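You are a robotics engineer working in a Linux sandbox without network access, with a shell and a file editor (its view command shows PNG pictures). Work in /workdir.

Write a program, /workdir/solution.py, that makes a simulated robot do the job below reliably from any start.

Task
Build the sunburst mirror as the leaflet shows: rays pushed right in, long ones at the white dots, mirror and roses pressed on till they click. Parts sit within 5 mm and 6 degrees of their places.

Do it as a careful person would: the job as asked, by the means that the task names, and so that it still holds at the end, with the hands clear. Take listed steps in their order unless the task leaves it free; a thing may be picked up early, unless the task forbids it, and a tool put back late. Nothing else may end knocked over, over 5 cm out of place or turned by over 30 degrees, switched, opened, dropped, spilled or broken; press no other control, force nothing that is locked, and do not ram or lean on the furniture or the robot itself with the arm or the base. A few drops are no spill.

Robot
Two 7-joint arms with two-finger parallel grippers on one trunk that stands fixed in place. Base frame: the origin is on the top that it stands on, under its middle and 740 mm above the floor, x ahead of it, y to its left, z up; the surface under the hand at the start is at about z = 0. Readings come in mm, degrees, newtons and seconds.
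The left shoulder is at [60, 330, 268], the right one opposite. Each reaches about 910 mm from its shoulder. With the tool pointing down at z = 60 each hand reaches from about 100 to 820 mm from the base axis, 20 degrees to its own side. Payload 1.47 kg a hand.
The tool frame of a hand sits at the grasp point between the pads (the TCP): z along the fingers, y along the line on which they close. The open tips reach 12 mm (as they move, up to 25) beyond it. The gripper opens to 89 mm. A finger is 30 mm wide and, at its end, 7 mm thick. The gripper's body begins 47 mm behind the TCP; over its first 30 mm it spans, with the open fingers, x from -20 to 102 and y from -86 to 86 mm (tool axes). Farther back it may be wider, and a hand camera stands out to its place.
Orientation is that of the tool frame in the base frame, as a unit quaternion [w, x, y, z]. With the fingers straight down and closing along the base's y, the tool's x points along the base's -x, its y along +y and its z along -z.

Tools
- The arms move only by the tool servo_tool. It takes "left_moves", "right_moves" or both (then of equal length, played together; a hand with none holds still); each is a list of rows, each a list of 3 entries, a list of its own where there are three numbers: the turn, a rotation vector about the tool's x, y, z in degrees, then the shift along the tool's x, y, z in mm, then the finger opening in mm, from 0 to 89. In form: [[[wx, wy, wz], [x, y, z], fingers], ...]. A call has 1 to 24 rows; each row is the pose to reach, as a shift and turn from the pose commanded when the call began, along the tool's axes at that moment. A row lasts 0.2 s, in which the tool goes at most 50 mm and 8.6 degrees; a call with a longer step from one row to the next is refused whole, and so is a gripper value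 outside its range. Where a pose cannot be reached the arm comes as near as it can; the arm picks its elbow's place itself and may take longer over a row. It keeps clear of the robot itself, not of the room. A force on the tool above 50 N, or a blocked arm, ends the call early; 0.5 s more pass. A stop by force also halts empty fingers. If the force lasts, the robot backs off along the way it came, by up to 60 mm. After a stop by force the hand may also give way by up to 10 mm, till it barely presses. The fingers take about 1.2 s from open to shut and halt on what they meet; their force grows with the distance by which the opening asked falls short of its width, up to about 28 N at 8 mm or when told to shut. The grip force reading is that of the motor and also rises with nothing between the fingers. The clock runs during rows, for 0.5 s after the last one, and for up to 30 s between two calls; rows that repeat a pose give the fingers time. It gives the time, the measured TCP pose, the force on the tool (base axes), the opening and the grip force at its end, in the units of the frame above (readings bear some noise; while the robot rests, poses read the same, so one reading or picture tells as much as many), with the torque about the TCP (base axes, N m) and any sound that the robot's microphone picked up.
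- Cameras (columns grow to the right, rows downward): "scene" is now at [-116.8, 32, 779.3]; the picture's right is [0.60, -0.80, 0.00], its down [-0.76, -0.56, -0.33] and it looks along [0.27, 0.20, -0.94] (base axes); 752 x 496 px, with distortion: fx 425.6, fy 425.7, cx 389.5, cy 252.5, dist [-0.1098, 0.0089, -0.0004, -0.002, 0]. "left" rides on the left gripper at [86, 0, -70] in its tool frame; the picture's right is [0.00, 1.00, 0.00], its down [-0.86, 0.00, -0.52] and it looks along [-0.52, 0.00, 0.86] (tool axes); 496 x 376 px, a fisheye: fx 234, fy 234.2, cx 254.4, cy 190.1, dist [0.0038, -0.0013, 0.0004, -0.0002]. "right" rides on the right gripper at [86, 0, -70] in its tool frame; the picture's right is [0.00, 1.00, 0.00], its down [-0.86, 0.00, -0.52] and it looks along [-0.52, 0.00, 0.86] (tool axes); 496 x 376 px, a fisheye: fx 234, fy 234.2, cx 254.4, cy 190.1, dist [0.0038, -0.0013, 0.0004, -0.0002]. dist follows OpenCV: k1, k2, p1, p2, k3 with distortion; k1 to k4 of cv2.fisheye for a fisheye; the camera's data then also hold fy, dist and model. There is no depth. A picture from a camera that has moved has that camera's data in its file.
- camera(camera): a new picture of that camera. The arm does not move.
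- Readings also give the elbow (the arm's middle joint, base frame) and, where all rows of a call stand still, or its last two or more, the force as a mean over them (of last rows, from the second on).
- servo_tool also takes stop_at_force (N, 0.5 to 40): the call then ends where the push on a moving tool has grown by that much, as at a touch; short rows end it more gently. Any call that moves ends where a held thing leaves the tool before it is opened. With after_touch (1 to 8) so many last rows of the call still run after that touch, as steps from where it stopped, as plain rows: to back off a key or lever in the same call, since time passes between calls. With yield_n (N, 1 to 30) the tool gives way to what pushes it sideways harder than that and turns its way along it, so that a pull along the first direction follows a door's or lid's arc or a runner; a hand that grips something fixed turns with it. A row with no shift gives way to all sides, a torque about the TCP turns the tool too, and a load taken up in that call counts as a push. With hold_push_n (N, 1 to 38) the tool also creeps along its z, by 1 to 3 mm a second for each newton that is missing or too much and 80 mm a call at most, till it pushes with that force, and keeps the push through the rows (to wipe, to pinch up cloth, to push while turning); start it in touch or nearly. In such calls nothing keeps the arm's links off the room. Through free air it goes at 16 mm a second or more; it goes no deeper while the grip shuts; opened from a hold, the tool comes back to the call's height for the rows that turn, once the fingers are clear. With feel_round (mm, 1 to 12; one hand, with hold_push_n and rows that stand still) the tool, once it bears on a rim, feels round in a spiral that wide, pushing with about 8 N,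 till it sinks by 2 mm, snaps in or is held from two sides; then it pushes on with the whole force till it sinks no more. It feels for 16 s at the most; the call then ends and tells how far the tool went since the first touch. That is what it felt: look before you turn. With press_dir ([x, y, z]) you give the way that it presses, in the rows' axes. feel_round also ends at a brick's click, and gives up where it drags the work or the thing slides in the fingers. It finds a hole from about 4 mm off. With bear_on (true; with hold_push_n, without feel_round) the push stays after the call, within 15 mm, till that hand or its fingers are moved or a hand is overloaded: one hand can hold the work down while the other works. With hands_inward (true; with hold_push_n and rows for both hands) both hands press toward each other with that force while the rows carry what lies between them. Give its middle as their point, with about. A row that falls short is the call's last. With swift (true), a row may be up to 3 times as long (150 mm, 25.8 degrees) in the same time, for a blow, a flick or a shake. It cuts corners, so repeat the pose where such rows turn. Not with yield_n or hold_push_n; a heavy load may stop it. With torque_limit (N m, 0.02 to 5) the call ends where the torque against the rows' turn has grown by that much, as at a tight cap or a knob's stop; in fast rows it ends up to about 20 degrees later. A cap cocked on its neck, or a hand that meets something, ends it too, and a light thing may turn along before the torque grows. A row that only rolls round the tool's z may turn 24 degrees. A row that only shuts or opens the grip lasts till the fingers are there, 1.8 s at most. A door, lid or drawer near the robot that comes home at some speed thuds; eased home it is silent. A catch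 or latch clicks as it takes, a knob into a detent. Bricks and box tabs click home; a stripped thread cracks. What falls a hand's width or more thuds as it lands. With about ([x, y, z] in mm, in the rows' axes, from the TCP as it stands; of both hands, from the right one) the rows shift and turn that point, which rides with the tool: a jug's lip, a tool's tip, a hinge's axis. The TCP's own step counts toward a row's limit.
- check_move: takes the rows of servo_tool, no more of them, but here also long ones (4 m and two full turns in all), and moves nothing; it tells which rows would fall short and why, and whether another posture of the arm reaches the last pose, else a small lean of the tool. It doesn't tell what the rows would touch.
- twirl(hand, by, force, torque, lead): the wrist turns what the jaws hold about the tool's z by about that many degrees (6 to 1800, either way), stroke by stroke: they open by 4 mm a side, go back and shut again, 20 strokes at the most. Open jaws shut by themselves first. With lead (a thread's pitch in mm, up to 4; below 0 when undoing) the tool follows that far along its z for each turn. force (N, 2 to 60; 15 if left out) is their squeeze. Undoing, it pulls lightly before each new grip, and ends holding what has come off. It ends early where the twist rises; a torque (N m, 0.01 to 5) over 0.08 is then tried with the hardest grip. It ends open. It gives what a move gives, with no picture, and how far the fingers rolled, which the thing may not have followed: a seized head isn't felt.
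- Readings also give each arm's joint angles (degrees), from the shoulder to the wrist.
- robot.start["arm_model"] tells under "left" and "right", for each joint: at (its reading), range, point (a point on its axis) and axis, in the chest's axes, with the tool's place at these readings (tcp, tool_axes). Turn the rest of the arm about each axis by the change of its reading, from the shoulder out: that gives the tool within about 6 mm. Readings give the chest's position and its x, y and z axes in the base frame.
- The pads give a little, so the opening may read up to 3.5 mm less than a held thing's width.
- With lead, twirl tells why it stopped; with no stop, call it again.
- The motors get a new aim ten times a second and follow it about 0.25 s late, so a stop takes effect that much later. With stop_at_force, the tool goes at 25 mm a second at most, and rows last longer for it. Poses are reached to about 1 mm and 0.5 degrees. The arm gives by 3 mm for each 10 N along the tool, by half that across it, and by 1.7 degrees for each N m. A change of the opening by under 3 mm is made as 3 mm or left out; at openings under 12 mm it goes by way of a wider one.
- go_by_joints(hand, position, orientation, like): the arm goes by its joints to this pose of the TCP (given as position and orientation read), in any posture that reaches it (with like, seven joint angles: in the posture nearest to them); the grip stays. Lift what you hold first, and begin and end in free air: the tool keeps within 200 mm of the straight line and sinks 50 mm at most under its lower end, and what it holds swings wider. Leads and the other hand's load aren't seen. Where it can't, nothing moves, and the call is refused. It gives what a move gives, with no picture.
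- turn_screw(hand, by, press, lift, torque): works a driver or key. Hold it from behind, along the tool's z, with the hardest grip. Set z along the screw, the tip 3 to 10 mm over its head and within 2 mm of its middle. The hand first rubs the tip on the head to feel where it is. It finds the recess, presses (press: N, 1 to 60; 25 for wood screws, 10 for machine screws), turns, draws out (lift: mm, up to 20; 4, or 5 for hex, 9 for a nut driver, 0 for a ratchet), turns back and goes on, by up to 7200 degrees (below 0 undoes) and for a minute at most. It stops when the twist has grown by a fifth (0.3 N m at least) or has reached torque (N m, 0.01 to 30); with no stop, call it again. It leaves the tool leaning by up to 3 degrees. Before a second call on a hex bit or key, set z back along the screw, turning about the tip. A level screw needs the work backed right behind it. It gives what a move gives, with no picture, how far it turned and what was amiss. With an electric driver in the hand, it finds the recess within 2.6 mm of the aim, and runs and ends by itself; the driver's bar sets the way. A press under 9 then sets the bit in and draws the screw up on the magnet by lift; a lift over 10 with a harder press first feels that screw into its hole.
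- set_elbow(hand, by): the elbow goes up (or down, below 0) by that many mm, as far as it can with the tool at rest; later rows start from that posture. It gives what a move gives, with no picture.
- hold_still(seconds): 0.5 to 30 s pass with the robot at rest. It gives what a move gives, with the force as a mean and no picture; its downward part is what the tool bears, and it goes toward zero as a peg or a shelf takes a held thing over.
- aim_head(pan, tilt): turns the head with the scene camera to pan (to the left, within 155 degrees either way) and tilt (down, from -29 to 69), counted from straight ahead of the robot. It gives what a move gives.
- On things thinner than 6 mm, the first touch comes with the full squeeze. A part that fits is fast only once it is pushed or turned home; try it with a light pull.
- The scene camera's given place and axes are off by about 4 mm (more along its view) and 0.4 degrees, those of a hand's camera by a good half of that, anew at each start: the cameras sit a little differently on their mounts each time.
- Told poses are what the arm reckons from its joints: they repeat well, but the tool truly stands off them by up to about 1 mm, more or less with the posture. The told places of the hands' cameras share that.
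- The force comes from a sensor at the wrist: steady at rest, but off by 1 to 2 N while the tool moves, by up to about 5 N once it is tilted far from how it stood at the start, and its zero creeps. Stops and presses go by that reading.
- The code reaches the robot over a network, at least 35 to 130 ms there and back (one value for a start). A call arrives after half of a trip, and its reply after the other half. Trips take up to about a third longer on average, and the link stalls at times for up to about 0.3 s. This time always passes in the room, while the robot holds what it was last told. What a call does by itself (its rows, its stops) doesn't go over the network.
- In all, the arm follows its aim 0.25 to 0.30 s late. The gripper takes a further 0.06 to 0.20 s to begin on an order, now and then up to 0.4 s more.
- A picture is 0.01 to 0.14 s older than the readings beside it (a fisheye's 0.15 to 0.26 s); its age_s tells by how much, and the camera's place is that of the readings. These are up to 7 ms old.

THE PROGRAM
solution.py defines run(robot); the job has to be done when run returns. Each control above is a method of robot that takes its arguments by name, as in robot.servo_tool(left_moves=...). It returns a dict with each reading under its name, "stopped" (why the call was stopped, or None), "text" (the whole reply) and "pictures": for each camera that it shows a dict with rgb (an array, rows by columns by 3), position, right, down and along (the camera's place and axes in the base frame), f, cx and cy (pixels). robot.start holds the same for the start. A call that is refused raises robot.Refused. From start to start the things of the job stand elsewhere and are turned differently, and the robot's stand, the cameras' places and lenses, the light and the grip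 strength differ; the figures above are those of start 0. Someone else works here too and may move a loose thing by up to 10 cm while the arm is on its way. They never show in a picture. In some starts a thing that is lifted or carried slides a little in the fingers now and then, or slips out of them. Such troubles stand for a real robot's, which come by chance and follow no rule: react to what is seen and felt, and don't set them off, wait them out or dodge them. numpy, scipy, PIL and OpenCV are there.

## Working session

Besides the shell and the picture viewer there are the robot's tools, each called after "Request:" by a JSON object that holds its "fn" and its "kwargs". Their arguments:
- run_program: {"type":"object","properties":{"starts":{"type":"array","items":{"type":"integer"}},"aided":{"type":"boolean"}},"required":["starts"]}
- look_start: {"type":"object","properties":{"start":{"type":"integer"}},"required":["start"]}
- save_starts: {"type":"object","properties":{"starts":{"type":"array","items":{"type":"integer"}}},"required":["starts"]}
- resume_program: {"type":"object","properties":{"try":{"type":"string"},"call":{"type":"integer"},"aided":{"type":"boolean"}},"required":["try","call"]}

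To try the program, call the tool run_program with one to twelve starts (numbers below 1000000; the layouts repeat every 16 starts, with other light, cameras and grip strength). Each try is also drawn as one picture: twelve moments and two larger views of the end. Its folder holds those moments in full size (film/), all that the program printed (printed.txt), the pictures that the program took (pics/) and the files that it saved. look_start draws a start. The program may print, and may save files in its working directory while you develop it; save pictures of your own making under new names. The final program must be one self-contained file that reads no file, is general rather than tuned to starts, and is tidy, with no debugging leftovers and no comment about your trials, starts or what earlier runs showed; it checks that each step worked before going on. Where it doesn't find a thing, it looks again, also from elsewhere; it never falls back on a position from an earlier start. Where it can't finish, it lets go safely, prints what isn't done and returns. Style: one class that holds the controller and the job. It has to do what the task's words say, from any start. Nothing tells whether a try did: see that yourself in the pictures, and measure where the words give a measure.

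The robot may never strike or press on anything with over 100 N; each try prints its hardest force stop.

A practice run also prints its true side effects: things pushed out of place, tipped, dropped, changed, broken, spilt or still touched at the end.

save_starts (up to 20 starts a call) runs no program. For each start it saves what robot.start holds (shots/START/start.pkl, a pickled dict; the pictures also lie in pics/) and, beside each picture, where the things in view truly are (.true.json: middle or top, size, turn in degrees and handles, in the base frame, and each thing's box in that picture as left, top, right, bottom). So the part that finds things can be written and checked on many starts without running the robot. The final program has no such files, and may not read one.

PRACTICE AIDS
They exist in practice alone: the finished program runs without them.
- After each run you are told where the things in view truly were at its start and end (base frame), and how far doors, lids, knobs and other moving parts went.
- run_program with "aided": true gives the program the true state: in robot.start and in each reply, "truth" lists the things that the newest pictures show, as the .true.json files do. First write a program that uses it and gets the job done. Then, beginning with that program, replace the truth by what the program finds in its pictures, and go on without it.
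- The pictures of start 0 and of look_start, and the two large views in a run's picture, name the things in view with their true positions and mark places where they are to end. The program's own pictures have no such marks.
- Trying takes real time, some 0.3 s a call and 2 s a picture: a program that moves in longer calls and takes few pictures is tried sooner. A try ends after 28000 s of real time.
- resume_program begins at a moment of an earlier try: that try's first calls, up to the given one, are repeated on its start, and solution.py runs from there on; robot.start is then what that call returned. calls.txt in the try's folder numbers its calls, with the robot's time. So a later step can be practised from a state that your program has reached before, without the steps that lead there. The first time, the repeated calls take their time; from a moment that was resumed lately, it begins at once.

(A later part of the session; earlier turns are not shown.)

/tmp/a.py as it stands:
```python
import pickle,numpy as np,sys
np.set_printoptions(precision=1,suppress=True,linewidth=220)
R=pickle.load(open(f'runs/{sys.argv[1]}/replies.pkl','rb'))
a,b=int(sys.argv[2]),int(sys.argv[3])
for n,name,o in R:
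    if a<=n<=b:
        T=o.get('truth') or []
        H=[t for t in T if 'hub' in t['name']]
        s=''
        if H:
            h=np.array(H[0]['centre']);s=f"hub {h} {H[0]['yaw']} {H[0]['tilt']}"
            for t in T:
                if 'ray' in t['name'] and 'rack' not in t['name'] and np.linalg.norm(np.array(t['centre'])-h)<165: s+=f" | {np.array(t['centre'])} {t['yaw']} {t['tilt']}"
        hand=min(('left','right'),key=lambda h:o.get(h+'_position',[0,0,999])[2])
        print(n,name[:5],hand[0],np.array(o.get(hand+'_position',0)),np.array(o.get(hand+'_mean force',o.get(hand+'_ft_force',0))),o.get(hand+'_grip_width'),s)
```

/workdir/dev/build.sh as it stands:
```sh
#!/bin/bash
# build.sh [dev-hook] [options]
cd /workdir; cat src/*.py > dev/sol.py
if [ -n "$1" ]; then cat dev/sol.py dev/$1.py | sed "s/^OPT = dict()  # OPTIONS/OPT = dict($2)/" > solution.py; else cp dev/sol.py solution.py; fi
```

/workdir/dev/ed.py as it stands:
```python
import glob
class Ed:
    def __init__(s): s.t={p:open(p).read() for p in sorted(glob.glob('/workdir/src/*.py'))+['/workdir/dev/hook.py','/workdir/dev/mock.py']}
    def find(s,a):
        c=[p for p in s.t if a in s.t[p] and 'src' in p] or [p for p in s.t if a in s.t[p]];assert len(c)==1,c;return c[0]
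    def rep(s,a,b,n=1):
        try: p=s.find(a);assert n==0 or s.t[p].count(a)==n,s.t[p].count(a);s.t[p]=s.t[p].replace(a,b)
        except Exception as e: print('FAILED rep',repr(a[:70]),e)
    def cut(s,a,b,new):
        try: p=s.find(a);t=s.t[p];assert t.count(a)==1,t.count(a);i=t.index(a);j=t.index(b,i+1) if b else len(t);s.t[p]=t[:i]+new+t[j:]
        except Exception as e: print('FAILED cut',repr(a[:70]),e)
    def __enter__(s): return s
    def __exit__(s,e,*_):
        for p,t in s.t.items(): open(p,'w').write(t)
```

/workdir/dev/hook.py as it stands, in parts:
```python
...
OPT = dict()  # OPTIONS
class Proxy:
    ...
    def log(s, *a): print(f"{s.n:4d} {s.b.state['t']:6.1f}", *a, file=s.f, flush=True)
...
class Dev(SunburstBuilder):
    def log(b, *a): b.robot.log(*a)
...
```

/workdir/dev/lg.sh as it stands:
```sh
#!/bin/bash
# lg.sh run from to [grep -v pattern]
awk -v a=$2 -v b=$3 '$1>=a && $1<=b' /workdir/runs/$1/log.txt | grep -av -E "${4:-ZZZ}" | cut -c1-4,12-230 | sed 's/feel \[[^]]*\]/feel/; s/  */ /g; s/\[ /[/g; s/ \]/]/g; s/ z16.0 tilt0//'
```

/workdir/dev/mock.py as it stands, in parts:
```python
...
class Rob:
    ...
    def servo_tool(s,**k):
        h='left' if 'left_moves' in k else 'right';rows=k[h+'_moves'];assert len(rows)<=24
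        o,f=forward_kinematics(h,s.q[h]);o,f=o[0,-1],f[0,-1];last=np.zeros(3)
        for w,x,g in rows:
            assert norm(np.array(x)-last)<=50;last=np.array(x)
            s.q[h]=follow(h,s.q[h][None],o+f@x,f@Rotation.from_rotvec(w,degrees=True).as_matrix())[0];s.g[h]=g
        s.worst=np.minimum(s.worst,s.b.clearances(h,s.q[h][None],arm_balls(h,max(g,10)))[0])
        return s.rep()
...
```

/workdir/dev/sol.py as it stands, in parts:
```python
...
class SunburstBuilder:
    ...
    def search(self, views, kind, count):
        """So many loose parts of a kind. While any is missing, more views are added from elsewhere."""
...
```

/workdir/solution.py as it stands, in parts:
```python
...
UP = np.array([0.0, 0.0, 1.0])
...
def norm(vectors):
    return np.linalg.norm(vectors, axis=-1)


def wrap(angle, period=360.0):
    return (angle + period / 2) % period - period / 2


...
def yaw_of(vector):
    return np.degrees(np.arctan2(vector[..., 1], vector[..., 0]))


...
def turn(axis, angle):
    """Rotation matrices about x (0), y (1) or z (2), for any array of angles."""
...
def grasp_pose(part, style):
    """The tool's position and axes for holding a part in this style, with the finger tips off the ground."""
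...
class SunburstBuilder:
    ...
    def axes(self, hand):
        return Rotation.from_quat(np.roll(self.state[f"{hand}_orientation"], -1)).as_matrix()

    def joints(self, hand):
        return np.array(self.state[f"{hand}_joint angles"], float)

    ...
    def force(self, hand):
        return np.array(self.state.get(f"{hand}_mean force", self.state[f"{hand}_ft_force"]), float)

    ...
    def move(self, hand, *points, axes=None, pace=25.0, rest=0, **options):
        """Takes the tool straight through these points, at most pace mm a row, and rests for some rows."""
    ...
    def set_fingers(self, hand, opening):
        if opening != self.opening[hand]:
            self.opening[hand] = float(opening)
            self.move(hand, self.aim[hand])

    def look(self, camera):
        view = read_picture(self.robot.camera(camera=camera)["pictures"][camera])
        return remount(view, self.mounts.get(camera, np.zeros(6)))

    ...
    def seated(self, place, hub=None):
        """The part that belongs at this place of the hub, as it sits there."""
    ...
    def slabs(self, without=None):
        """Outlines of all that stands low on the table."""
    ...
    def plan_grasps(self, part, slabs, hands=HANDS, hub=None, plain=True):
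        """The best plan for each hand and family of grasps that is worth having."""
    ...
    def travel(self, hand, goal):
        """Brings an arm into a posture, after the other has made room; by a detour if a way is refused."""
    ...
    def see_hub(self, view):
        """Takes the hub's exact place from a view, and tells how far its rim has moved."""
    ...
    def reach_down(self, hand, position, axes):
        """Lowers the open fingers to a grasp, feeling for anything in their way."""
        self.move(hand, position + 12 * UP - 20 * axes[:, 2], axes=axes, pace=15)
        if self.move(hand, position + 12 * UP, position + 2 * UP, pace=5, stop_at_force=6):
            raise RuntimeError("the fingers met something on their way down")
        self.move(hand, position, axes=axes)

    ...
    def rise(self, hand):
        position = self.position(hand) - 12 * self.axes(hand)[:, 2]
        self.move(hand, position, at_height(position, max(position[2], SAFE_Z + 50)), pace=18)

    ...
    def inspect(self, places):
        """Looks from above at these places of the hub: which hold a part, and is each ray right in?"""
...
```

```bash
cd /workdir; for s in 10 13; do dev/lg.sh 018_start$s 0 999 'feel|grip|posture|inhand|  part |sits|  hub|take long|scene|touch|FIT' | cut -c1-150 | sed 's/(right hand): the force on the tool.*//; s/(left hand): the force on the tool.*//'; echo; done
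```

```text
 0 explore
 29 inspect
 29 site [394. -554. 0.] 43.0 853 [60, 180, 90, 210, 270]
 42 calib left [-1.1, -0.62, -4.28, 0.01, -0.12, 0.16]
 64 calib right [1.27, -2.39, -4.14, -0.31, 0.09, 0.12]
 64 take mirror right [354. -388. 0.] [240, 0, 0, 0] 21
 74 lay mirror right [116. -772. 0.] 7
 81 take hub right [74.7 -148.9 0.] [180, 0, 0, 0] 55
 91 lay hub right [394. -554. 0.] 32
 102 inspect m0:EMPTY
 123 PUSH long 180 15.5
 133 inspect l180:-1.1(-0.1,11)
 154 PUSH long 300 15.5
 164 inspect l180:-1.1(0.2,11) l300:1.3(2.1,11)
 164 take hub right [398.9 -555.2 0.] [0, 0, 0, 0] 3
 172 lay hub right [394. -554. 0.] 2
 183 inspect l180:0.8(-0.0,11) l300:1.0(2.7,11) m0:EMPTY
 206 PUSH long 0 15.5
 216 inspect l0:-0.2(0.7,11) l180:0.8(-0.7,11) l300:3.7(3.7,11)
 238 PUSH long 240 15.5
 248 inspect l0:-0.2(0.0,11) l180:2.0(0.7,11) l240:-1.0(0.7,11) l300:3.1(3.7,11)
 248 take hub right [396.8 -553.1 0.] [30, 0, 0, 0] 8
 256 lay hub right [394. -554. 0.] 8
 267 inspect l0:1.0(2.1,11) l180:0.9(1.5,11) l240:7.3(5.7,11) l300:2.0(1.4,11) m0:EMPTY
 288 PUSH long 60 15.5
 298 inspect l0:3.8(3.1,11) l60:0.8(1.4,11) l180:0.9(-0.5,11) l240:7.3(4.2,11) l300:2.0(1.6,11)
 298 take hub right [396.6 -553.9 0.] [30, 0, 0, 0] 3
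 306 lay hub right [394. -554. 0.] 8
 317 inspect l0:2.6(3.5,11) l60:3.1(2.8,11) l180:6.0(4.9,11) l240:5.3(5.3,11) l300:1.8(1.5,11) m0:EMPTY
 317 PUSH long 240 5.3
 327 inspect l0:2.6(2.1,11) l60:3.1(1.9,11) l180:6.8(5.7,11) l240:-1.1(-0.1,11) l300:1.2(1.7,11)
 327 PUSH long 0 2.6
 337 inspect l0:-0.3(-0.0,11) l60:2.9(2.8,11) l180:6.8(4.3,11) l240:-1.1(0.2,11) l300:2.8(2.4,11)
 337 take hub right [395.9 -554.5 0.] [0, 0, 0, 0] 2
 345 lay hub right [394. -554. 0.] 10
 356 inspect l0:1.7(1.4,11) l60:5.7(3.6,11) l180:3.4(3.6,11) l240:0.5(0.8,11) l300:1.3(1.6,11) m0:EMPTY
 378 PUSH long 120 15.5
 388 inspect l0:1.7(0.4,11) l60:5.2(3.6,11) l120:-1.3(-0.3,11) l180:4.6(4.8,11) l240:0.5(0.1,11) l300:1.3(0.5,11)
 388 take hub right [395.5 -555.6 0.] [0, 0, 0, 0] 7
 396 lay hub right [394. -554. 0.] 12
 409 inspect l0:1.8(0.1,11) l60:4.2(3.6,11) l120:-0.8(1.1,11) l180:4.0(4.4,11) l240:-1.4(0.2,11) l300:1.4(1.4,11) m0:EMPTY
 409 PUSH long 60 4.2
 419 inspect l0:2.9(2.2,11) l60:-1.0(0.5,11) l120:0.8(1.4,11) l180:4.0(3.0,11) l240:-1.4(-0.5,11) l300:1.4(1.1,11)
 419 PUSH long 180 4.0
 429 inspect l0:2.9(0.8,11) l60:-1.0(0.5,11) l120:2.6(2.3,11) l180:-0.2(0.2,11) l240:0.9(0.2,11) l300:1.4(0.1,11)
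 435 inspect l0:1.5(0.8,11) l60:0.5(0.5,11) l120:0.6(2.3,11) l180:1.1(0.2,11) l240:-0.2(0.2,11) l300:0.9(0.1,11)
 435 take short right [200.7 -613.5 15.] [0, 0, 0, 0] 30
 438 TROUBLE a part (short) is out of reach
 438 explore
 472 inspect l0:1.1(0.8,11) l60:0.1(0.5,11) l120:0.2(2.3,11) l180:1.2(0.2,11) l240:0.0(0.2,11) l300:1.0(0.1,11)
 472 take short right [200. -615.2 15.] [0, 0, 0, 0] 30
 475 TROUBLE a part (short) is out of reach
 475 explore
 509 inspect l0:1.4(0.8,11) l60:0.4(0.5,11) l120:0.3(2.3,11) l180:0.9(0.2,11) l240:-0.2(0.2,11) l300:0.9(0.1,11)
 509 take short right [200.2 -615.3 15.] [0, 0, 0, 0] 30
 512 TROUBLE a part (short) is out of reach
 512 explore
 546 inspect l0:2.1(0.8,11) l60:0.4(0.5,11) l120:0.4(2.3,11) l180:1.3(0.2,11) l240:0.2(0.2,11) l300:1.2(0.1,11)
 546 take short right [199.2 -615.7 15.] [0, 0, 0, 0] 30
 549 TROUBLE a part (short) is out of reach

 0 explore
 29 inspect
 29 site [24. 742. 0.] 51.5 1114 [0, 30, 150, 210, 330]
 40 calib left [-1.27, 0.25, -0.67, 0.03, 0.21, 0.32]
 54 calib right [-2.02, -3.41, 6.13, -0.02, 0.07, 0.13]
 54 take rose left [48. 636. 0.] [90, 0, 0, 0] 12
 64 lay rose left [292. 812. 0.] 2
 70 take hub left [294.7 155.1 0.] [330, 0, 0, 0] 15
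 79 lay hub left [24. 742. 0.] 4
 89 inspect m0:EMPTY
 111 PUSH long 300 15.5
 121 inspect l300:-0.3(-0.0,11)
 121 take hub left [23. 740.6 0.] [0, 0, 0, 0] 4
 129 lay hub left [24. 742. 0.] 2
 138 inspect l300:3.9(3.8,11) m0:EMPTY
 160 PUSH long 0 15.5
 170 inspect l0:-0.3(-0.5,11) l300:5.4(3.8,11)
 170 take hub left [24.3 741. 0.] [0, 0, 0, 0] 3
 178 lay hub left [24. 742. 0.] 3
 187 inspect l0:0.3(0.7,11) l300:4.9(3.4,11) m0:EMPTY
 210 PUSH long 60 15.5
 220 inspect l0:1.8(0.7,11) l60:-0.2(-0.2,11) l300:4.9(3.4,11)
 220 take hub left [25.7 739.5 0.] [0, 0, 0, 0] 4
 228 lay hub left [24. 742. 0.] 8
 237 inspect l0:1.0(1.4,11) l60:6.9(6.9,11) l300:7.1(6.2,11) m0:EMPTY
 259 PUSH long 120 15.5
 269 inspect l0:1.0(1.4,11) l60:7.8(7.0,11) l120:-0.2(0.3,11) l300:7.1(6.2,11)
 269 take hub left [24.5 738.8 0.] [30, 0, 0, 0] 4
 277 lay hub left [24. 742. 0.] 2
 288 inspect l0:0.6(1.9,11) l60:7.7(5.9,11) l120:1.1(0.5,11) l300:4.8(4.7,11) m0:EMPTY
 288 PUSH long 60 7.7
 298 inspect l0:2.7(1.9,11) l60:-0.2(0.3,11) l120:1.8(1.4,11) l300:4.8(3.4,11)
 298 take hub left [23.4 740.7 0.] [0, 0, 0, 0] 4
 306 lay hub left [24. 742. 0.] 19
 318 inspect l0:2.1(3.1,11) l60:4.3(3.9,11) l120:2.2(2.5,11) l300:2.4(1.4,11) m0:EMPTY
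 318 PUSH long 300 2.4
 328 inspect l0:3.6(3.3,11) l60:4.3(1.9,11) l120:2.2(0.5,11) l300:-0.1(-0.2,11)
 328 take hub left [21.6 740.2 0.] [0, 0, 0, 0] 4
 336 lay hub left [24. 742. 0.] 3
 349 inspect l0:2.4(2.9,11) l60:3.3(2.2,11) l120:1.4(0.9,11) l300:2.4(1.2,11) m0:EMPTY
 349 PUSH long 60 3.3
 359 inspect l0:3.8(2.8,11) l60:-0.3(0.1,11) l120:1.8(1.8,11) l300:2.4(0.3,11)
 359 take hub left [25.5 739.7 0.] [0, 0, 0, 0] 3
 367 lay hub left [24. 742. 0.] 17
 379 inspect l0:2.3(2.2,11) l60:3.3(2.0,11) l120:2.8(2.9,11) l300:1.1(0.7,11) m0:EMPTY
 379 PUSH long 0 2.3
 389 inspect l0:-0.4(-0.7,11) l60:3.4(3.3,11) l120:2.8(3.1,11) l300:1.4(0.7,11)
 389 take hub left [23.6 740.9 0.] [0, 0, 0, 0] 3
 397 lay hub left [24. 742. 0.] 18
 410 inspect l0:1.5(1.1,11) l60:5.1(4.2,11) l120:2.5(3.4,11) l300:3.1(2.1,11) m0:EMPTY
 423 REFUSED go_by_joints it found no way there; nothing moved [-20.175294261429674, 1.5353412442064815, 58.25065805520946, 134.94104618238947, -12.71
 424 REFUSED go_by_joints it found no way there; nothing moved [-11.658408803623091, -1.7003673886272388, 48.007897371588264, 135.9592783376845, -17.6
 438 PUSH long 240 15.5
 448 inspect l0:1.5(1.1,11) l60:5.1(2.8,11) l120:2.5(2.9,11) l240:-0.4(0.1,11) l300:3.1(3.1,11)
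 448 take hub left [20.1 739.6 0.] [30, 0, 0, 0] 5
 456 lay hub left [24. 742. 0.] 5
 471 inspect l0:2.5(2.6,11) l60:2.6(2.0,11) l120:4.5(5.1,11) l240:3.4(3.9,11) l300:5.6(5.7,11) m0:EMPTY
 471 PUSH long 60 2.6
 481 inspect l0:4.3(2.5,11) l60:-0.1(-0.0,11) l120:6.6(6.6,11) l240:3.4(1.7,11) l300:5.6(4.2,11)
 481 take hub left [22.3 738.9 0.] [0, 0, 0, 0] 4
 489 lay hub left [24. 742. 0.] 17
 493 !! servo_tool stopped in row 6 
 504 inspect l0:5.7(3.6,14) l60:EMPTY(1.8,24) l120:EMPTY l240:3.4(2.0,12) l300:4.2(1.7,13) m0:EMPTY
 504 PUSH long 0 5.7
 514 inspect l0:1.8(-0.0,14) l240:3.4(1.4,12) l300:5.4(3.5,13)
 514 take hub left [19.8 738.1 0.] [0, 0, 0, 0] 3
 519 !! servo_tool stopped in row 8 
 519 TROUBLE the fingers met something on their way down
 521 explore
 547 inspect l0:1.7(0.8,14) l240:2.9(1.4,12) l300:4.5(3.5,13)
 623 lay long left [308. 475.9 7.2] 18
 630 take hub left [19.7 741.4 0.] [0, 0, 0, 0] 7
 633 TROUBLE the hub is not where it was
 633 explore
 659 inspect l0:14.9(15.2,15) l240:0.4(0.7,11) l300:3.5(7.1,7)
 659 PUSH long 0 14.9
 669 inspect l0:1.2(-0.1,15) l240:0.4(0.7,11) l300:5.9(8.7,7)
 669 take hub left [265. 314. 0.] [150, 0, 0, 0] 37
 678 lay hub left [24. 742. 0.] 33
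 691 inspect l0:0.7(0.1,11) l240:0.4(0.7,11) l300:EMPTY m0:EMPTY
 713 PUSH long 300 15.5
 723 inspect l0:1.1(1.0,11) l240:2.1(1.5,11) l300:-0.3(0.1,11)
 723 take hub left [23.2 742.2 0.] [0, 0, 0, 0] 4
 731 lay hub left [24. 742. 0.] 4
 742 inspect l0:2.0(1.8,11) l240:3.3(3.3,11) l300:3.8(3.3,11) m0:EMPTY
 746 TROUBLE a part (long) is not where it was
 746 explore
 772 inspect l0:1.4(1.8,11) l240:3.4(3.3,11) l300:4.0(3.3,11)
 775 TROUBLE a part (long) is not where it was
```

```bash
cd /workdir; cat > /tmp/e2.py <<'E'
from ed import Ed
with Ed() as e:
    e.rep("            s.n += 1; b = s.b\n","            s.n += 1; b = s.b\n            if time.time() - T0 > OPT.get('cap', 2100): raise TimeoutError('cap')\n")
    e.rep("class Proxy:","T0 = time.time()\nclass Proxy:")
E
cd dev; PYTHONPATH=. python3 /tmp/e2.py; cd ..
cat > dev/x2.py <<'E'

def gaps(b, tag):
    T=b.robot.truth; H=[t for t in T if 'hub' in t['name']][0]; h=np.array(H['centre']); o=[]
    for t in T:
        c=np.array(t['centre'])
        if 'ray' in t['name'] and 'rack' not in t['name'] and norm(c-h)<165:
            o.append((round(wrap(yaw_of(c-h)-H['yaw'])/30)*30%360, f"{norm((c-h)[:2])-44-(80.5 if 'long' in t['name'] else 53):.1f}/z{c[2]-h[2]+16.5:.0f}/t{t['tilt']}"))
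    b.log('G',tag,h,H['yaw'],H['tilt'],*[f'{a}:{s}' for a,s in sorted(o)], 'F',b.force('right')@b.axes('right'))
def build(b):
    hand='right'; P={p.angle:p for p in b.places if p.kind=='long'}
    for ang,biases in ((120,(0,-0.6)),(60,(-1.2,0.6))):
        seat=b.seated(P[ang]); plan=min(b.plan_grasps(seat,[],[hand]).values(),key=lambda p:p.cost)
        b.set_fingers(hand,20); b.travel(hand,plan.joints); b.look(hand); pos=plan.path[0]+1*UP
        b.reach_down(hand,pos,plan.axes); gaps(b,f'down{ang}')
        for bias in biases:
            b.set_fingers(hand,0); gaps(b,'grip'); b.move(hand,pos+14*seat.axis,pace=1.5,rest=3); gaps(b,'pulled')
            b.set_fingers(hand,18); gaps(b,'released'); b.set_fingers(hand,0); gaps(b,'regrip')
            b.move(hand,pos+14*seat.axis+bias*UP,pos+7*seat.axis+bias*UP,pace=1.5,rest=3); gaps(b,f'half{bias}')
            b.move(hand,pos+bias*UP,pace=1.5,rest=3); gaps(b,f'in{bias}'); b.set_fingers(hand,18); gaps(b,'released')
        b.rise(hand)
    b.inspect([P[60]])
    plan=min(b.plan_grasps(b.hub,b.slabs(without=b.hub),[hand]).values(),key=lambda p:p.cost)
    b.set_fingers(hand,36); b.travel(hand,plan.joints); b.see_hub(b.look(hand)); pos,axes=grasp_pose(b.hub,plan.style); pos=pos+1.5*UP
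    b.robot.aim_head(pan=-95,tilt=50); b.look('scene')
    b.reach_down(hand,pos,axes); gaps(b,'at hub'); b.set_fingers(hand,0); gaps(b,'hub gripped'); b.log(b.joints(hand))
    def spin(a,n,ax=2):
        w=np.zeros(3); w[ax]=a
        b.state=b.robot.servo_tool(right_moves=[[(w*(i+1)/n).tolist(),[0,0,0],0] for i in range(n)])
    sg=-np.sign(b.joints(hand)[6])
    b.move(hand,pos+2*UP,pace=1); gaps(b,'up2')
    for a,n in ((60,24),(60,24),(-60,8),(-60,8)): spin(sg*a,n); gaps(b,f'slide {a} {n}')
    b.move(hand,pos+30*UP,pace=3); gaps(b,'up30')
    b.state=b.robot.hold_still(seconds=10); gaps(b,'still10')
    for a,n in ((60,24),(60,24),(-60,8),(-60,8),(120,6),(-120,6)): spin(sg*a,n); gaps(b,f'air {a} {n}')
    b.move(hand,pos+30*UP+(100,0,0),pace=8); gaps(b,'x100'); b.move(hand,pos+30*UP,pace=30); gaps(b,'back fast')
    b.move(hand,pos+70*UP,pace=5)
    for a in (5,5,-10,-5,-5,10): spin(a,10,1); b.state=b.robot.hold_still(seconds=2); gaps(b,f'tilt {a}')
    b.move(hand,pos+0.5*UP,pace=4); gaps(b,'down'); b.set_fingers(hand,20); gaps(b,'released'); b.rise(hand)
Dev.build=build
E
dev/build.sh hook "run='018_start11',call=172,cap=600"; cat dev/x2.py >> solution.py; python3 -c "import solution"
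```

```text
(no output)
```

Request:
{"fn": "resume_program", "kwargs": {"try": "018_start11", "call": 172, "aided": true}}

```text
start 11: the program ran to its end; ended at 494 s after 85 calls; force stops 0; side effects: none; picture: runs/019_start11/film.png
truly, at the start (base frame, mm): sunburst hub middle [242.0, -332.0, 16.0], turned -101.0 degrees; long rosebud ray middle [297.0, -567.0, 18.0], turned -54.0 degrees; long rosebud ray middle [265.0, -590.0, 18.0], turned -54.0 degrees; long rosebud ray middle [232.0, -614.0, 18.0], turned -54.0 degrees; long rosebud ray middle [200.0, -638.0, 18.0], turned -54.0 degrees; long rosebud ray middle [168.0, -661.0, 18.0], turned -54.0 degrees; long rosebud ray middle [136.0, -685.0, 18.0], turned -54.0 degrees; short pearl ray middle [247.0, -97.0, 18.0], turned 94.0 degrees; short pearl ray middle [207.0, -100.0, 18.0], turned 94.0 degrees; short pearl ray middle [168.0, -102.0, 18.0], turned 94.0 degrees; short pearl ray middle [128.0, -105.0, 18.0], turned 94.0 degrees; short pearl ray middle [88.0, -108.0, 18.0], turned 94.0 degrees; short pearl ray middle [48.0, -111.0, 18.0], turned 94.0 degrees; round gilt mirror middle [-29.0, -187.0, 6.0], turned 75.0 degrees; pink paper rose middle [81.0, -449.0, 15.0], turned 114.0 degrees; pink paper rose middle [45.0, -572.0, 15.0], turned 2.0 degrees
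truly, at the end (base frame, mm): sunburst hub middle [-89.0, -787.0, 16.0], turned 115.0 degrees; long rosebud ray middle [294.0, -568.0, 18.0], turned -53.0 degrees; long rosebud ray middle [230.0, -616.0, 18.0], turned -53.0 degrees; long rosebud ray middle [-18.0, -681.0, 11.0], turned 58.0 degrees; long rosebud ray middle [38.0, -795.0, 11.0], turned -3.0 degrees; long rosebud ray middle [-32.0, -901.0, 11.0], turned -63.0 degrees; short pearl ray middle [247.0, -97.0, 18.0], turned 94.0 degrees; short pearl ray middle [207.0, -100.0, 18.0], turned 94.0 degrees; short pearl ray middle [168.0, -102.0, 18.0], turned 94.0 degrees; short pearl ray middle [128.0, -105.0, 18.0], turned 94.0 degrees; short pearl ray middle [88.0, -108.0, 18.0], turned 94.0 degrees; short pearl ray middle [48.0, -111.0, 18.0], turned 94.0 degrees; round gilt mirror middle [-29.0, -187.0, 6.0], turned 75.0 degrees; pink paper rose middle [81.0, -449.0, 15.0], turned 114.0 degrees; pink paper rose middle [179.0, -902.0, 15.0], turned 171.0 degrees; long ray rack middle [212.0, -626.0, 9.0], turned 127.0 degrees
calls 257 real 228 cpu 2
```

```bash
cd /workdir; dev/lg.sh 019_start11 0 999 'grip [0-9]|posture' | cut -c1-170
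```

```text
 178 G down120 [-88. -787. 16.] 117.0 0 180:0.7/z12/t1 240:-0.4/z12/t1 300:0.1/z12/t1 F [-0.4 -0.5 0.1]
 179 G grip [-88. -787. 16.] 117.0 0 180:0.7/z12/t1 240:-0.4/z12/t1 300:0.1/z12/t1 F [-0.4 -0.5 0.]
 180 G pulled [-88. -787. 16.] 117.0 0 180:0.7/z12/t1 240:13.7/z12/t1 300:0.1/z12/t1 F [-0.4 -0.4 -0.1]
 181 G released [-88. -787. 16.] 117.0 0 180:0.7/z12/t1 240:13.7/z12/t2 300:0.1/z12/t1 F [-0.3 -0.4 -0.]
 182 G regrip [-88. -787. 16.] 117.0 0 180:0.7/z12/t1 240:13.7/z12/t2 300:0.1/z12/t1 F [-0.3 -0.4 -0.]
 183 G half0 [-88. -787. 16.] 117.0 0 180:0.7/z12/t1 240:7.6/z12/t2 300:0.1/z12/t1 F [-0.3 -0.7 -0.1]
 184 G in0 [-88. -787. 16.] 117.0 0 180:0.3/z12/t1 240:0.6/z12/t2 300:0.1/z12/t1 F [-0.3 -0.8 0.]
 185 G released [-88. -787. 16.] 117.0 0 180:0.3/z12/t1 240:0.6/z12/t1 300:0.1/z12/t1 F [-0.2 -0.5 0.]
 186 G grip [-88. -787. 16.] 117.0 0 180:0.3/z12/t1 240:0.6/z12/t1 300:0.1/z12/t1 F [-0.3 -0.5 0.]
 187 G pulled [-88. -787. 16.] 117.0 0 180:0.7/z12/t1 240:13.7/z12/t1 300:0.1/z12/t1 F [-0.1 0.1 -0.2]
 188 G released [-88. -787. 16.] 117.0 0 180:0.7/z12/t1 240:13.7/z12/t1 300:0.1/z12/t1 F [-0.3 -0.2 -0.]
 189 G regrip [-88. -787. 16.] 117.0 0 180:0.7/z12/t1 240:13.7/z12/t1 300:0.1/z12/t1 F [-0.3 -0.3 0.]
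 190 G half-0.6 [-88. -787. 16.] 117.0 0 180:0.7/z12/t1 240:7.7/z12/t1 300:0.1/z12/t1 F [-0.3 -0.3 -0.2]
 191 G in-0.6 [-88. -787. 16.] 117.0 0 180:0.3/z12/t1 240:0.6/z12/t1 300:0.1/z12/t1 F [-0.2 -0.5 -0.]
 192 G released [-88. -787. 16.] 117.0 0 180:0.3/z12/t1 240:0.6/z12/t1 300:0.1/z12/t1 F [-0.3 -0.5 0.1]
 199 G down60 [-88. -787. 16.] 117.0 0 180:0.3/z12/t1 240:0.6/z12/t1 300:0.1/z12/t1 F [-0.5 0.3 0.1]
 200 G grip [-89. -787. 16.] 116.0 0 180:1.2/z12/t1 240:0.7/z12/t1 300:0.6/z12/t1 F [-0.6 0.2 0.]
 201 G pulled [-89. -787. 16.] 116.0 0 180:14.6/z12/t1 240:0.7/z12/t1 300:0.6/z12/t1 F [-0.5 0.1 0.2]
 202 G released [-89. -787. 16.] 116.0 0 180:14.6/z12/t1 240:0.7/z12/t1 300:0.6/z12/t1 F [-0.4 0.1 0.2]
 203 G regrip [-89. -787. 16.] 116.0 0 180:13.7/z12/t1 240:0.7/z12/t1 300:0.6/z12/t1 F [-0.4 0.1 0.2]
 204 G half-1.2 [-89. -787. 16.] 116.0 0 180:7.0/z12/t1 240:0.7/z12/t1 300:0.6/z12/t1 F [-1.3 -0. -2.5]
 205 G in-1.2 [-89. -787. 16.] 116.0 0 180:0.3/z12/t1 240:0.6/z12/t1 300:0.6/z12/t1 F [-1.7 -0.1 -3.1]
 206 G released [-89. -787. 16.] 116.0 0 180:0.3/z12/t1 240:0.6/z12/t1 300:0.6/z12/t1 F [-0.8 -0.1 -1.3]
 207 G grip [-89. -787. 16.] 116.0 0 180:0.3/z12/t1 240:0.6/z12/t1 300:0.6/z12/t1 F [-0.7 -0.1 -0.3]
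 208 G pulled [-88. -788. 16.] 116.0 0 180:12.4/z12/t1 240:-0.4/z12/t1 300:0.9/z12/t1 F [-0.4 0.1 0.1]
 209 G released [-88. -788. 16.] 116.0 0 180:12.4/z12/t1 240:-0.4/z12/t1 300:0.9/z12/t1 F [-0.6 0.1 0.2]
 210 G regrip [-88. -788. 16.] 116.0 0 180:12.4/z12/t2 240:-0.4/z12/t1 300:0.9/z12/t1 F [-0.6 0.1 0.1]
 211 G half0.6 [-88. -788. 16.] 116.0 0 180:6.5/z12/t2 240:-0.4/z12/t1 300:0.9/z12/t1 F [-0.5 0. -0.4]
 212 G in0.6 [-89. -788. 16.] 116.0 0 180:0.3/z12/t2 240:0.6/z12/t1 300:1.4/z12/t1 F [-1.3 0.1 -0.4]
 213 G released [-89. -788. 16.] 116.0 0 180:0.3/z12/t1 240:0.6/z12/t1 300:1.4/z12/t1 F [-0.6 0. -0.3]
 217 hub [-89.4 -788.2] 236.72 moved 1.4 n5 sc1.002 mf0.26 err [-0.4 -0.2] 0.7
 217 inspect l60:-0.2(0.3,11) l120:1.0(0.6,11) l180:-0.4(1.4,11)
 220 hub [-88.8 -788.4] 236.72 moved 0.7 n6 sc1.004 mf0.34 err [0.2 -0.4] 0.7
 225 G at hub [-89. -788. 16.] 116.0 0 180:0.3/z12/t1 240:0.6/z12/t1 300:1.4/z12/t1 F [0.4 -0.7 -0.1]
 226 G hub gripped [-89. -788. 16.] 116.0 0 180:0.3/z12/t1 240:0.6/z12/t1 300:1.4/z12/t1 F [0.4 -1. -0.8]
 226 [-97.1 19.2 -10.8 125.4 5.4 36.1 11.4]
 227 G up2 [-89. -787. 18.] 116.0 0 180:1.2/z10/t2 240:1.6/z10/t2 300:0.6/z10/t2 F [0.1 -0.6 1.5]
 228 G slide 60 24 [-89. -787. 18.] 176.0 1 180:1.0/z10/t2 240:1.7/z10/t2 300:1.2/z10/t2 F [0.9 -0.1 1.6]
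 229 G slide 60 24 [-89. -787. 17.] -124.0 1 180:0.4/z12/t2 240:1.2/z12/t2 300:1.0/z12/t2 F [0. 0.5 1.6]
 230 G slide -60 8 [-90. -787. 18.] 176.0 1 180:0.8/z10/t9 240:1.1/z10/t2 300:1.6/z10/t5 F [0.6 -0. 1.6]
 231 G slide -60 8 [-89. -788. 17.] 116.0 0 180:0.3/z12/t9 240:1.6/z12/t2 300:3.1/z12/t9 F [0.3 -0.7 1.8]
 232 G up30 [-89. -787. 46.] 116.0 0 180:2.1/z6/t9 240:2.7/z10/t3 300:3.1/z4/t11 F [0.4 -0.7 1.8]
 233 G still10 [-89. -787. 46.] 116.0 0 180:1.6/z4/t7 240:2.7/z8/t3 300:3.4/z2/t8 F [0.3 -0.6 1.9]
 234 G air 60 24 [-89. -787. 46.] 176.0 0 180:1.7/z4/t7 240:2.0/z10/t3 300:3.4/z2/t8 F [0.4 0.1 1.9]
 235 G air 60 24 [-90. -788. 46.] -124.0 1 180:2.0/z6/t6 240:2.1/z10/t3 300:3.7/z2/t8 F [-0.1 0.6 1.6]
 236 G air -60 8 [-89. -787. 46.] 176.0 0 180:1.6/z6/t6 240:1.4/z10/t3 300:3.0/z2/t8 F [0.9 0.3 1.9]
 237 G air -60 8 [-89. -787. 47.] 116.0 0 180:2.5/z4/t7 240:2.7/z8/t3 300:2.8/z2/t8 F [0.3 -0.5 1.5]
 238 G air 120 6 [-89. -787. 46.] -125.0 1 180:2.3/z4/t7 240:2.5/z8/t3 300:4.9/z0/t9 F [0.4 0.5 1.7]
 239 G air -120 6 [-89. -788. 46.] 116.0 0 180:3.0/z4/t8 240:2.6/z8/t4 300:5.6/z0/t9 F [0.2 -0.4 1.7]
 240 G x100 [11. -788. 46.] 116.0 0 180:3.0/z4/t8 240:2.7/z8/t4 300:4.2/z0/t9 F [0.1 -0.3 1.9]
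 241 G back fast [-89. -788. 46.] 115.0 1 180:3.0/z4/t8 240:3.7/z8/t4 300:5.3/z0/t9 F [-0. -0.6 1.9]
 244 G tilt 5 [-91. -790. 86.] 115.0 6 180:3.4/z10/t7 240:2.8/z2/t8 300:3.1/z-10/t14 F [0.2 -0.7 1.9]
 246 G tilt 5 [-92. -792. 86.] 116.0 10 180:4.3/z14/t9 240:1.9/z-2/t12 300:0.3/z-22/t19 F [0.3 -0.7 1.9]
 248 G tilt -10 [-89. -788. 86.] 115.0 1 180:4.3/z2/t9 240:2.8/z6/t5 300:6.1/z-2/t11 F [0.2 -0.4 1.8]
 250 G tilt -5 [-88. -785. 86.] 115.0 4 180:3.9/z-4/t12 240:3.7/z12/t5 300:7.5/z10/t6 F [0.3 -0.4 1.7]
 252 G tilt -5 [-86. -784. 87.] 116.0 9 180:2.1/z-10/t16 240:2.7/z18/t9 300:7.5/z20/t1 F [0.4 -0.6 1.9]
 254 G tilt 10 [-89. -788. 86.] 115.0 0 180:4.3/z2/t9 240:2.7/z8/t5 300:7.0/z-2/t11 F [0.2 -0.5 1.6]
 255 G down [-89. -787. 17.] 115.0 0 180:3.0/z10/t2 240:2.8/z10/t1 300:3.1/z10/t1 F [0.3 -0.4 1.1]
 256 G released [-89. -787. 16.] 115.0 0 180:3.0/z12/t2 240:2.8/z12/t1 300:3.1/z12/t1 F [0.3 -0.5 0.3]
```

```bash
cd /workdir; for r in runs/010* runs/018*; do echo -n "$(basename $r) $(stat -c %y $r/solution.py | cut -c12-19) $(stat -c %y $r/pics/000_left.png | cut -c12-19) $(stat -c %y $r/film.png | cut -c12-19); "; done; echo; dev/lg.sh 018_start10 435 440 'feel|inspect'; dev/lg.sh 018_start13 547 633 'feel|inspect|scene|inhand' | cut -c1-120 | head -12; dev/lg.sh 018_start13 742 778 'feel|inspect|scene'| cut -c1-120; cat dev/pics.py; grep -a -h " part " runs/01[678]*/log.txt | grep -a -E "long|short" | grep -a -o -E "(long|short)|mf[-0-9.]+|z[0-9.]+ tilt[0-9]+" | paste - - - | awk '{k=$1" "$3" "$4; a[k]=a[k]" "substr($2,3)} END{for(k in a) print k, substr(a[k],1,260)}'
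```

```text
010_start0 10:23:04 00:00:00 00:00:00; 010_start1 10:23:10 00:00:00 00:00:00; 010_start2 10:22:35 00:00:00 00:00:00; 010_start3 10:23:10 00:00:00 00:00:00; 010_start4 10:22:43 00:00:00 00:00:00; 010_start5 10:23:08 00:00:00 00:00:00; 010_start6 10:22:41 00:00:00 00:00:00; 010_start7 10:22:43 00:00:00 00:00:00; 018_start10 12:53:41 00:00:00 00:00:00; 018_start11 12:53:40 00:00:00 00:00:00; 018_start13 12:53:41 00:00:00 00:00:00; 018_start2 12:53:37 00:00:00 00:00:00; 
 435 hub [395.4 -555.1] 42.54 moved 0.3 n6 sc0.999 mf0.16 err [0.4 -1.1] 59.5
 435 FIT short 90
 435 take short right [200.7 -613.5 15.] [0, 0, 0, 0] 30
 438 part short [198.4 -623.3 6.2] moved 15.2 mf-1.2 err [-1.6 -9.3] -3.1 z18.0 tilt0
 438 TROUBLE a part (short) is out of reach
 438 explore
 547 hub [19.7 741.4] 51.92 moved 2.2 n5 sc1.023 mf0.97 err [-1.3 0.4] 59.9 z20.0 tilt4
 613 take long left [-23.9 866.7 15.] [0, 0, 0, 0] 20
 616 part long [-32.8 885.7 7.5] moved 23.8 mf-11.9 err [-10.8 14.7] -3.1 z7.0 tilt2
 616 take long left [-32.8 885.7 7.5] [0, 0, 0, 0] 14
 618 part long [-32.6 885.8 7.6] moved 0.3 mf-13.0 err [-10.6 14.8] -3.3 z7.0 tilt2
 623 lay long left [308. 475.9 7.2] 18
 630 take hub left [19.7 741.4 0.] [0, 0, 0, 0] 7
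 633 TROUBLE the hub is not where it was
 633 explore
 742 hub [24.8 741.] 352.73 moved 0.6 n6 sc0.999 mf0.12 err [-1.2 -1.] -0.3
 742 FIT long 60
 742 take long left [234. 194.1 15.] [0, 0, 20, 0] 30
 746 TROUBLE a part (long) is not where it was
 746 explore
 770 hub [24.8 740.8] 352.85 moved 2.7 n5 sc0.999 mf0.12 err [-1.2 -1.2] -0.1
 772 hub [24.8 741.3] 352.77 moved 0.6 n6 sc1.000 mf0.17 err [-1.2 -0.7] -0.2
 772 take long left [-100.1 757.1 15.] [0, -15, 10, 0] 43
 774 !! posture [-109.2 -1.5 1.1 147. -26.5 21.1 -90.6] [-95.8, -1.5, -12.3, 146.9, -27.4, 21.3, -89.8]
 775 TROUBLE a part (long) is not where it was
import json,glob,numpy as np
from PIL import Image
def load(f):
    f=f[:-4] if f.endswith('.png') else f
    d=json.load(open(f+'.json'));d['rgb']=np.array(Image.open(f+'.png').convert('RGB'));return d
mf2.4 tilt0 long  8.0
mf2.2 tilt0 long  8.0
z18.0 long mf1.7  lt0
z18.0 long mf2.2  lt0 lt0 lt0
long z7.0 tilt2  2.0 1.3 1.4 1.4 2.0 2.9 2.5 2.6 2.5 1.6 -13.9 -12.5 2.6 2.8 2.6 2.8 -11.9 -13.0
z18.0 long long  lt0
mf1.5 tilt0 short  8.0
short mf-5.6   ort
mf1.3 tilt0 long  8.0 8.0 8.0 8.0 8.0 8.0 8.0
mf1.4 tilt0 long  8.0
mf1.5 tilt0 long  8.0 8.0 8.0 8.0 8.0
z18.0 short mf-0.3  lt0
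long mf1.1   ng
mf-6.6 tilt15 long  1.0
z18.0 long mf2.7  lt0
z18.0 short mf-0.5  lt0
long z7.0 tilt27  2.7 2.1
z18.0 short short  lt0
z18.0 short mf-0.6  lt0 lt0
mf1.7 tilt0 long  8.0 8.0
mf1.9 tilt0 long  8.0
mf1.8 tilt0 long  8.0
z18.0 long mf1.2  lt0
long z7.0 tilt9  2.1 2.1
z18.0 short mf-0.8  lt0
mf-5.8 tilt15   1.0
mf-1.2 tilt0 short  8.0
z18.0 short mf-0.9  lt0
short z18.0 tilt0  -4.9
long long   ng ng
z18.0 long mf2.0  lt0
long z18.0 tilt0  1.1 0.9 2.1 0.4 1.1 0.2 1.3 1.6 1.7 1.3 1.9 1.5 1.4 1.2 1.7 2.0
mf1.8 tilt0 short  8.0
z18.0 short mf-2.1  lt0
z18.0 long mf2.1  lt0
z18.0 long mf1.6  lt0 lt0 lt0
```

```bash
cd /workdir; cat > /tmp/w.py <<'E'
import re,glob,collections
C=collections.Counter()
for f in glob.glob('runs/01[3-8]*/log.txt'):
    st=None;t0=None
    for l in open(f,errors='ignore'):
        m=re.search(r'take (long|short).*\] (\[.*\])',l)
        if m: st=(m[1],m[2]);first=True
        m=re.search(r'part .*tilt(\d+)',l)
        if m: t0=m[1]
        m=re.search(r'inhand (long|short).* tilt (\d+) w ([\d.]+)',l)
        if m and st: C[(st[0],eval(st[1])[1:3].__str__(),t0,m[2],m[3])]+=1;st=None
for k,v in sorted(C.items()): print(*k,'x',v)
E
python3 /tmp/w.py; python3 /tmp/a.py 018_start2 91 110 | cut -c1-150; ls runs/018_start10/pics | grep png | tr '\n' ' ' | sed 's/.png//g' | tail -c 900
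```

```text
long [0, -10] 0 0 8.4 x 2
long [0, -10] 15 14 8.0 x 1
long [0, -20] 0 1 8.4 x 1
long [0, 0] 0 0 8.0 x 18
long [0, 0] 0 0 8.1 x 6
long [0, 0] 0 1 8.0 x 8
long [0, 0] 0 1 8.1 x 3
long [0, 0] 0 2 8.0 x 1
long [0, 0] 2 2 8.0 x 5
long [0, 0] 2 2 8.1 x 2
long [0, 0] 2 3 8.0 x 4
long [0, 0] 2 3 8.1 x 1
long [0, 0] 27 27 8.4 x 1
long [0, 0] 9 10 8.4 x 1
long [0, 10] 0 0 8.4 x 2
long [0, 10] 0 1 8.4 x 6
long [0, 10] 0 2 8.0 x 1
long [0, 10] 0 2 8.4 x 1
long [0, 20] 0 0 8.4 x 2
long [30, 10] 0 7 8.1 x 1
short [0, -10] 0 2 8.0 x 2
short [0, 0] 0 0 8.0 x 3
short [0, 0] 0 1 8.0 x 1
short [0, 10] 0 0 8.4 x 1
91 servo l [212.2 135.7 107.7] [-0.3  0.   0.3] 8.4 hub [348. 332.  16.] 132.0 0
92 go_by l [331.7 373.4 117.3] [0.  0.5 0.1] 8.4 hub [348. 332.  16.] 132.0 0 | [332. 369. 101.] 132.0 18
93 camer l 0 0 None hub [348. 332.  16.] 132.0 0 | [332. 369. 100.] 132.0 18
94 servo l [246.  431.4  53.6] [-0.2  0.2  0.1] 8.4 hub [348. 332.  16.] 132.0 0 | [247. 427.  37.] 132.0 18
95 servo l [245.6 432.3  45.7] [-0.2  0.2  0. ] 8.4 hub [348. 332.  16.] 132.0 0 | [246. 428.  29.] 132.0 18
96 servo l [245.4 432.1  44.6] [-0.3  0.3  0.2] 8.4 hub [348. 332.  16.] 132.0 0 | [246. 428.  28.] 132.0 18
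97 servo l [245.5 432.3  43.8] [-0.1  0.4  0.1] 8.4 hub [348. 332.  16.] 132.0 0 | [246. 428.  27.] 132.0 18
98 servo l [245.4 432.3  43. ] [-0.3  0.4  0.8] 8.0 hub [348. 332.  16.] 132.0 0 | [246. 428.  26.] 132.0 17
99 servo l [248.  447.3  29.4] [-0.1  0.2  0.2] 8.0 hub [348. 332.  16.] 132.0 0 | [249. 443.  13.] 132.0 17
100 servo l [254.6 440.7  29.4] [-0.9  0.3  0.1] 8.0 hub [349. 330.  16.] 132.0 0 | [255. 436.  13.] 132.0 17
101 servo l [254.6 440.7  29.4] [-0.6  0.3 -0. ] 17.6 hub [349. 330.  16.] 132.0 0 | [255. 436.  11.] 132.0 16
102 servo l [255.9 441.5 110.4] [-0.1  0.  -0.3] 17.6 hub [349. 330.  16.] 132.0 0 | [255. 436.  11.] 132.0 16
103 servo l [255.9 441.6 110.1] [-0.4  0.3 -0. ] 0.0 hub [349. 330.  16.] 132.0 0 | [255. 436.  11.] 132.0 16
104 go_by l [187.8 510.8 108.3] [-0.1  0.2  0. ] 0.0 hub [349. 330.  16.] 132.0 0 | [255. 436.  11.] 132.0 16
105 servo l [188.  511.   59.7] [-0.2  0.2  0. ] 0.0 hub [349. 330.  16.] 132.0 0 | [255. 436.  11.] 132.0 16
106 servo l [187.6 510.3  30.1] [-0.3  0.3  0.3] 0.0 hub [349. 330.  16.] 132.0 0 | [255. 436.  11.] 132.0 16
107 servo l [187.4 511.4  28.1] [-0.2  0.3  0.2] 0.0 hub [349. 330.  16.] 132.0 0 | [255. 436.  11.] 132.0 16
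108 servo l [200.6 496.5  29.7] [-0.7  0.7  0.3] 0.0 hub [357. 322.  16.] 131.0 0 | [265. 425.  12.] 132.0 15
109 servo l [188.1 510.5 108.4] [ 0.1  0.3 -0.1] 0.0 hub [357. 322.  16.] 131.0 0 | [265. 425.  11.] 132.0 15
110 go_by l [317.1 366.3 229.7] [-0.5  0.6  0.1] 0.0 hub [357. 322.  16.] 131.0 0 | [265. 425.  11.] 132.0 15
t 078_right 084_right 105_right 124_right 129_right 138_right 160_right 165_right 174_right 195_right 199_right 214_right 216_right 221_right 231_right 253_right 257_right 266_right 287_right 291_right 305_right 308_right 312_right 320_right 341_right 344_right 359_right 361_right 371_right 382_right 385_right 400_right 402_right 406_right 414_right 436_right 439_right 453_right 455_right 457_right 468_right 478_right 481_right 483_right 485_right 488_right 492_left 494_left 496_left 498_left 504_right 506_right 508_right 510_right 513_scene 515_scene 517_scene 519_right 521_right 523_right 526_right 530_left 532_left 534_left 536_left 542_right 544_right 546_right 548_right 551_scene 553_scene 555_scene 557_right 559_right 561_right 564_right 568_left 570_left 572_left 574_left 580_right 582_right 584_right 586_right 589_scene 591_scene 593_scene 595_right 597_right 599_right 602_right 
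```

```bash
cd /workdir; python3 - <<'E'
s=open('dev/x2.py').read()
s=s[:s.index('def build')]+'''
def build(b):
    hand='right'; P={p.angle:p for p in b.places if p.kind=='long'}
    seat=b.seated(P[120]); plan=min(b.plan_grasps(seat,[],[hand]).values(),key=lambda p:p.cost)
    b.set_fingers(hand,20); b.travel(hand,plan.joints); b.look(hand); pos=plan.path[0]+3*UP; A=plan.axes; u=seat.axis
    b.reach_down(hand,pos,A); gaps(b,'down')
    def hub(): return np.array([t for t in b.robot.truth if 'hub' in t['name']][0]['centre'])
    h0=hub()
    def go(gap,roll=0,dz=0,pace=1.5):
        R=A@turn(0,roll); b.move(hand,pos+shift+gap*u+dz*UP+20*(A[:,2]-R[:,2]),axes=R,pace=pace,rest=3)
    for roll,dz in ((0,-2),(5,0),(-8,0),(11,-3),(22,-3),(22,-6),(11,0)):
        shift=u*((hub()-h0)@u)
        b.set_fingers(hand,0); go(19.5); go(19.5,roll); gaps(b,f'ready {roll} {dz}'); go(16.5,roll); gaps(b,'entry')
        go(16.5,roll,dz); go(13,roll,dz); gaps(b,'13'); go(9,roll,dz); gaps(b,'9'); go(9,roll); go(9)
        shift=u*((hub()-h0)@u); go(0); b.set_fingers(hand,18); gaps(b,'released')
Dev.build=build
'''
open('dev/x3.py','w').write(s)
E
dev/build.sh hook "run='018_start11',call=172,cap=600"; cat dev/x3.py >> solution.py; python3 -c "import solution"
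```

```text
(no output)
```

Request:
{"fn": "resume_program", "kwargs": {"try": "018_start11", "call": 172, "aided": true}}

```text
start 11: the program ran to its end; ended at 469 s after 83 calls; force stops 0; side effects: none; picture: runs/020_start11/film.png
truly, at the start (base frame, mm): sunburst hub middle [242.0, -332.0, 16.0], turned -101.0 degrees; long rosebud ray middle [297.0, -567.0, 18.0], turned -54.0 degrees; long rosebud ray middle [265.0, -590.0, 18.0], turned -54.0 degrees; long rosebud ray middle [232.0, -614.0, 18.0], turned -54.0 degrees; long rosebud ray middle [200.0, -638.0, 18.0], turned -54.0 degrees; long rosebud ray middle [168.0, -661.0, 18.0], turned -54.0 degrees; long rosebud ray middle [136.0, -685.0, 18.0], turned -54.0 degrees; short pearl ray middle [247.0, -97.0, 18.0], turned 94.0 degrees; short pearl ray middle [207.0, -100.0, 18.0], turned 94.0 degrees; short pearl ray middle [168.0, -102.0, 18.0], turned 94.0 degrees; short pearl ray middle [128.0, -105.0, 18.0], turned 94.0 degrees; short pearl ray middle [88.0, -108.0, 18.0], turned 94.0 degrees; short pearl ray middle [48.0, -111.0, 18.0], turned 94.0 degrees; round gilt mirror middle [-29.0, -187.0, 6.0], turned 75.0 degrees; pink paper rose middle [81.0, -449.0, 15.0], turned 114.0 degrees; pink paper rose middle [45.0, -572.0, 15.0], turned 2.0 degrees
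truly, at the end (base frame, mm): sunburst hub middle [-98.0, -786.0, 16.0], turned 117.0 degrees; long rosebud ray middle [294.0, -568.0, 18.0], turned -53.0 degrees; long rosebud ray middle [262.0, -592.0, 18.0], turned -53.0 degrees; long rosebud ray middle [230.0, -616.0, 18.0], turned -53.0 degrees; long rosebud ray middle [-15.0, -675.0, 11.0], turned 50.0 degrees; long rosebud ray middle [26.0, -792.0, 11.0], turned -2.0 degrees; long rosebud ray middle [-33.0, -903.0, 11.0], turned -60.0 degrees; short pearl ray middle [247.0, -97.0, 18.0], turned 94.0 degrees; short pearl ray middle [207.0, -100.0, 18.0], turned 94.0 degrees; short pearl ray middle [168.0, -102.0, 18.0], turned 94.0 degrees; short pearl ray middle [128.0, -105.0, 18.0], turned 94.0 degrees; short pearl ray middle [88.0, -108.0, 18.0], turned 94.0 degrees; short pearl ray middle [48.0, -111.0, 18.0], turned 94.0 degrees; round gilt mirror middle [-29.0, -187.0, 6.0], turned 75.0 degrees; pink paper rose middle [107.0, 63.0, 15.0], turned -159.0 degrees; long ray rack middle [212.0, -626.0, 9.0], turned 127.0 degrees
calls 255 real 220 cpu 1
```

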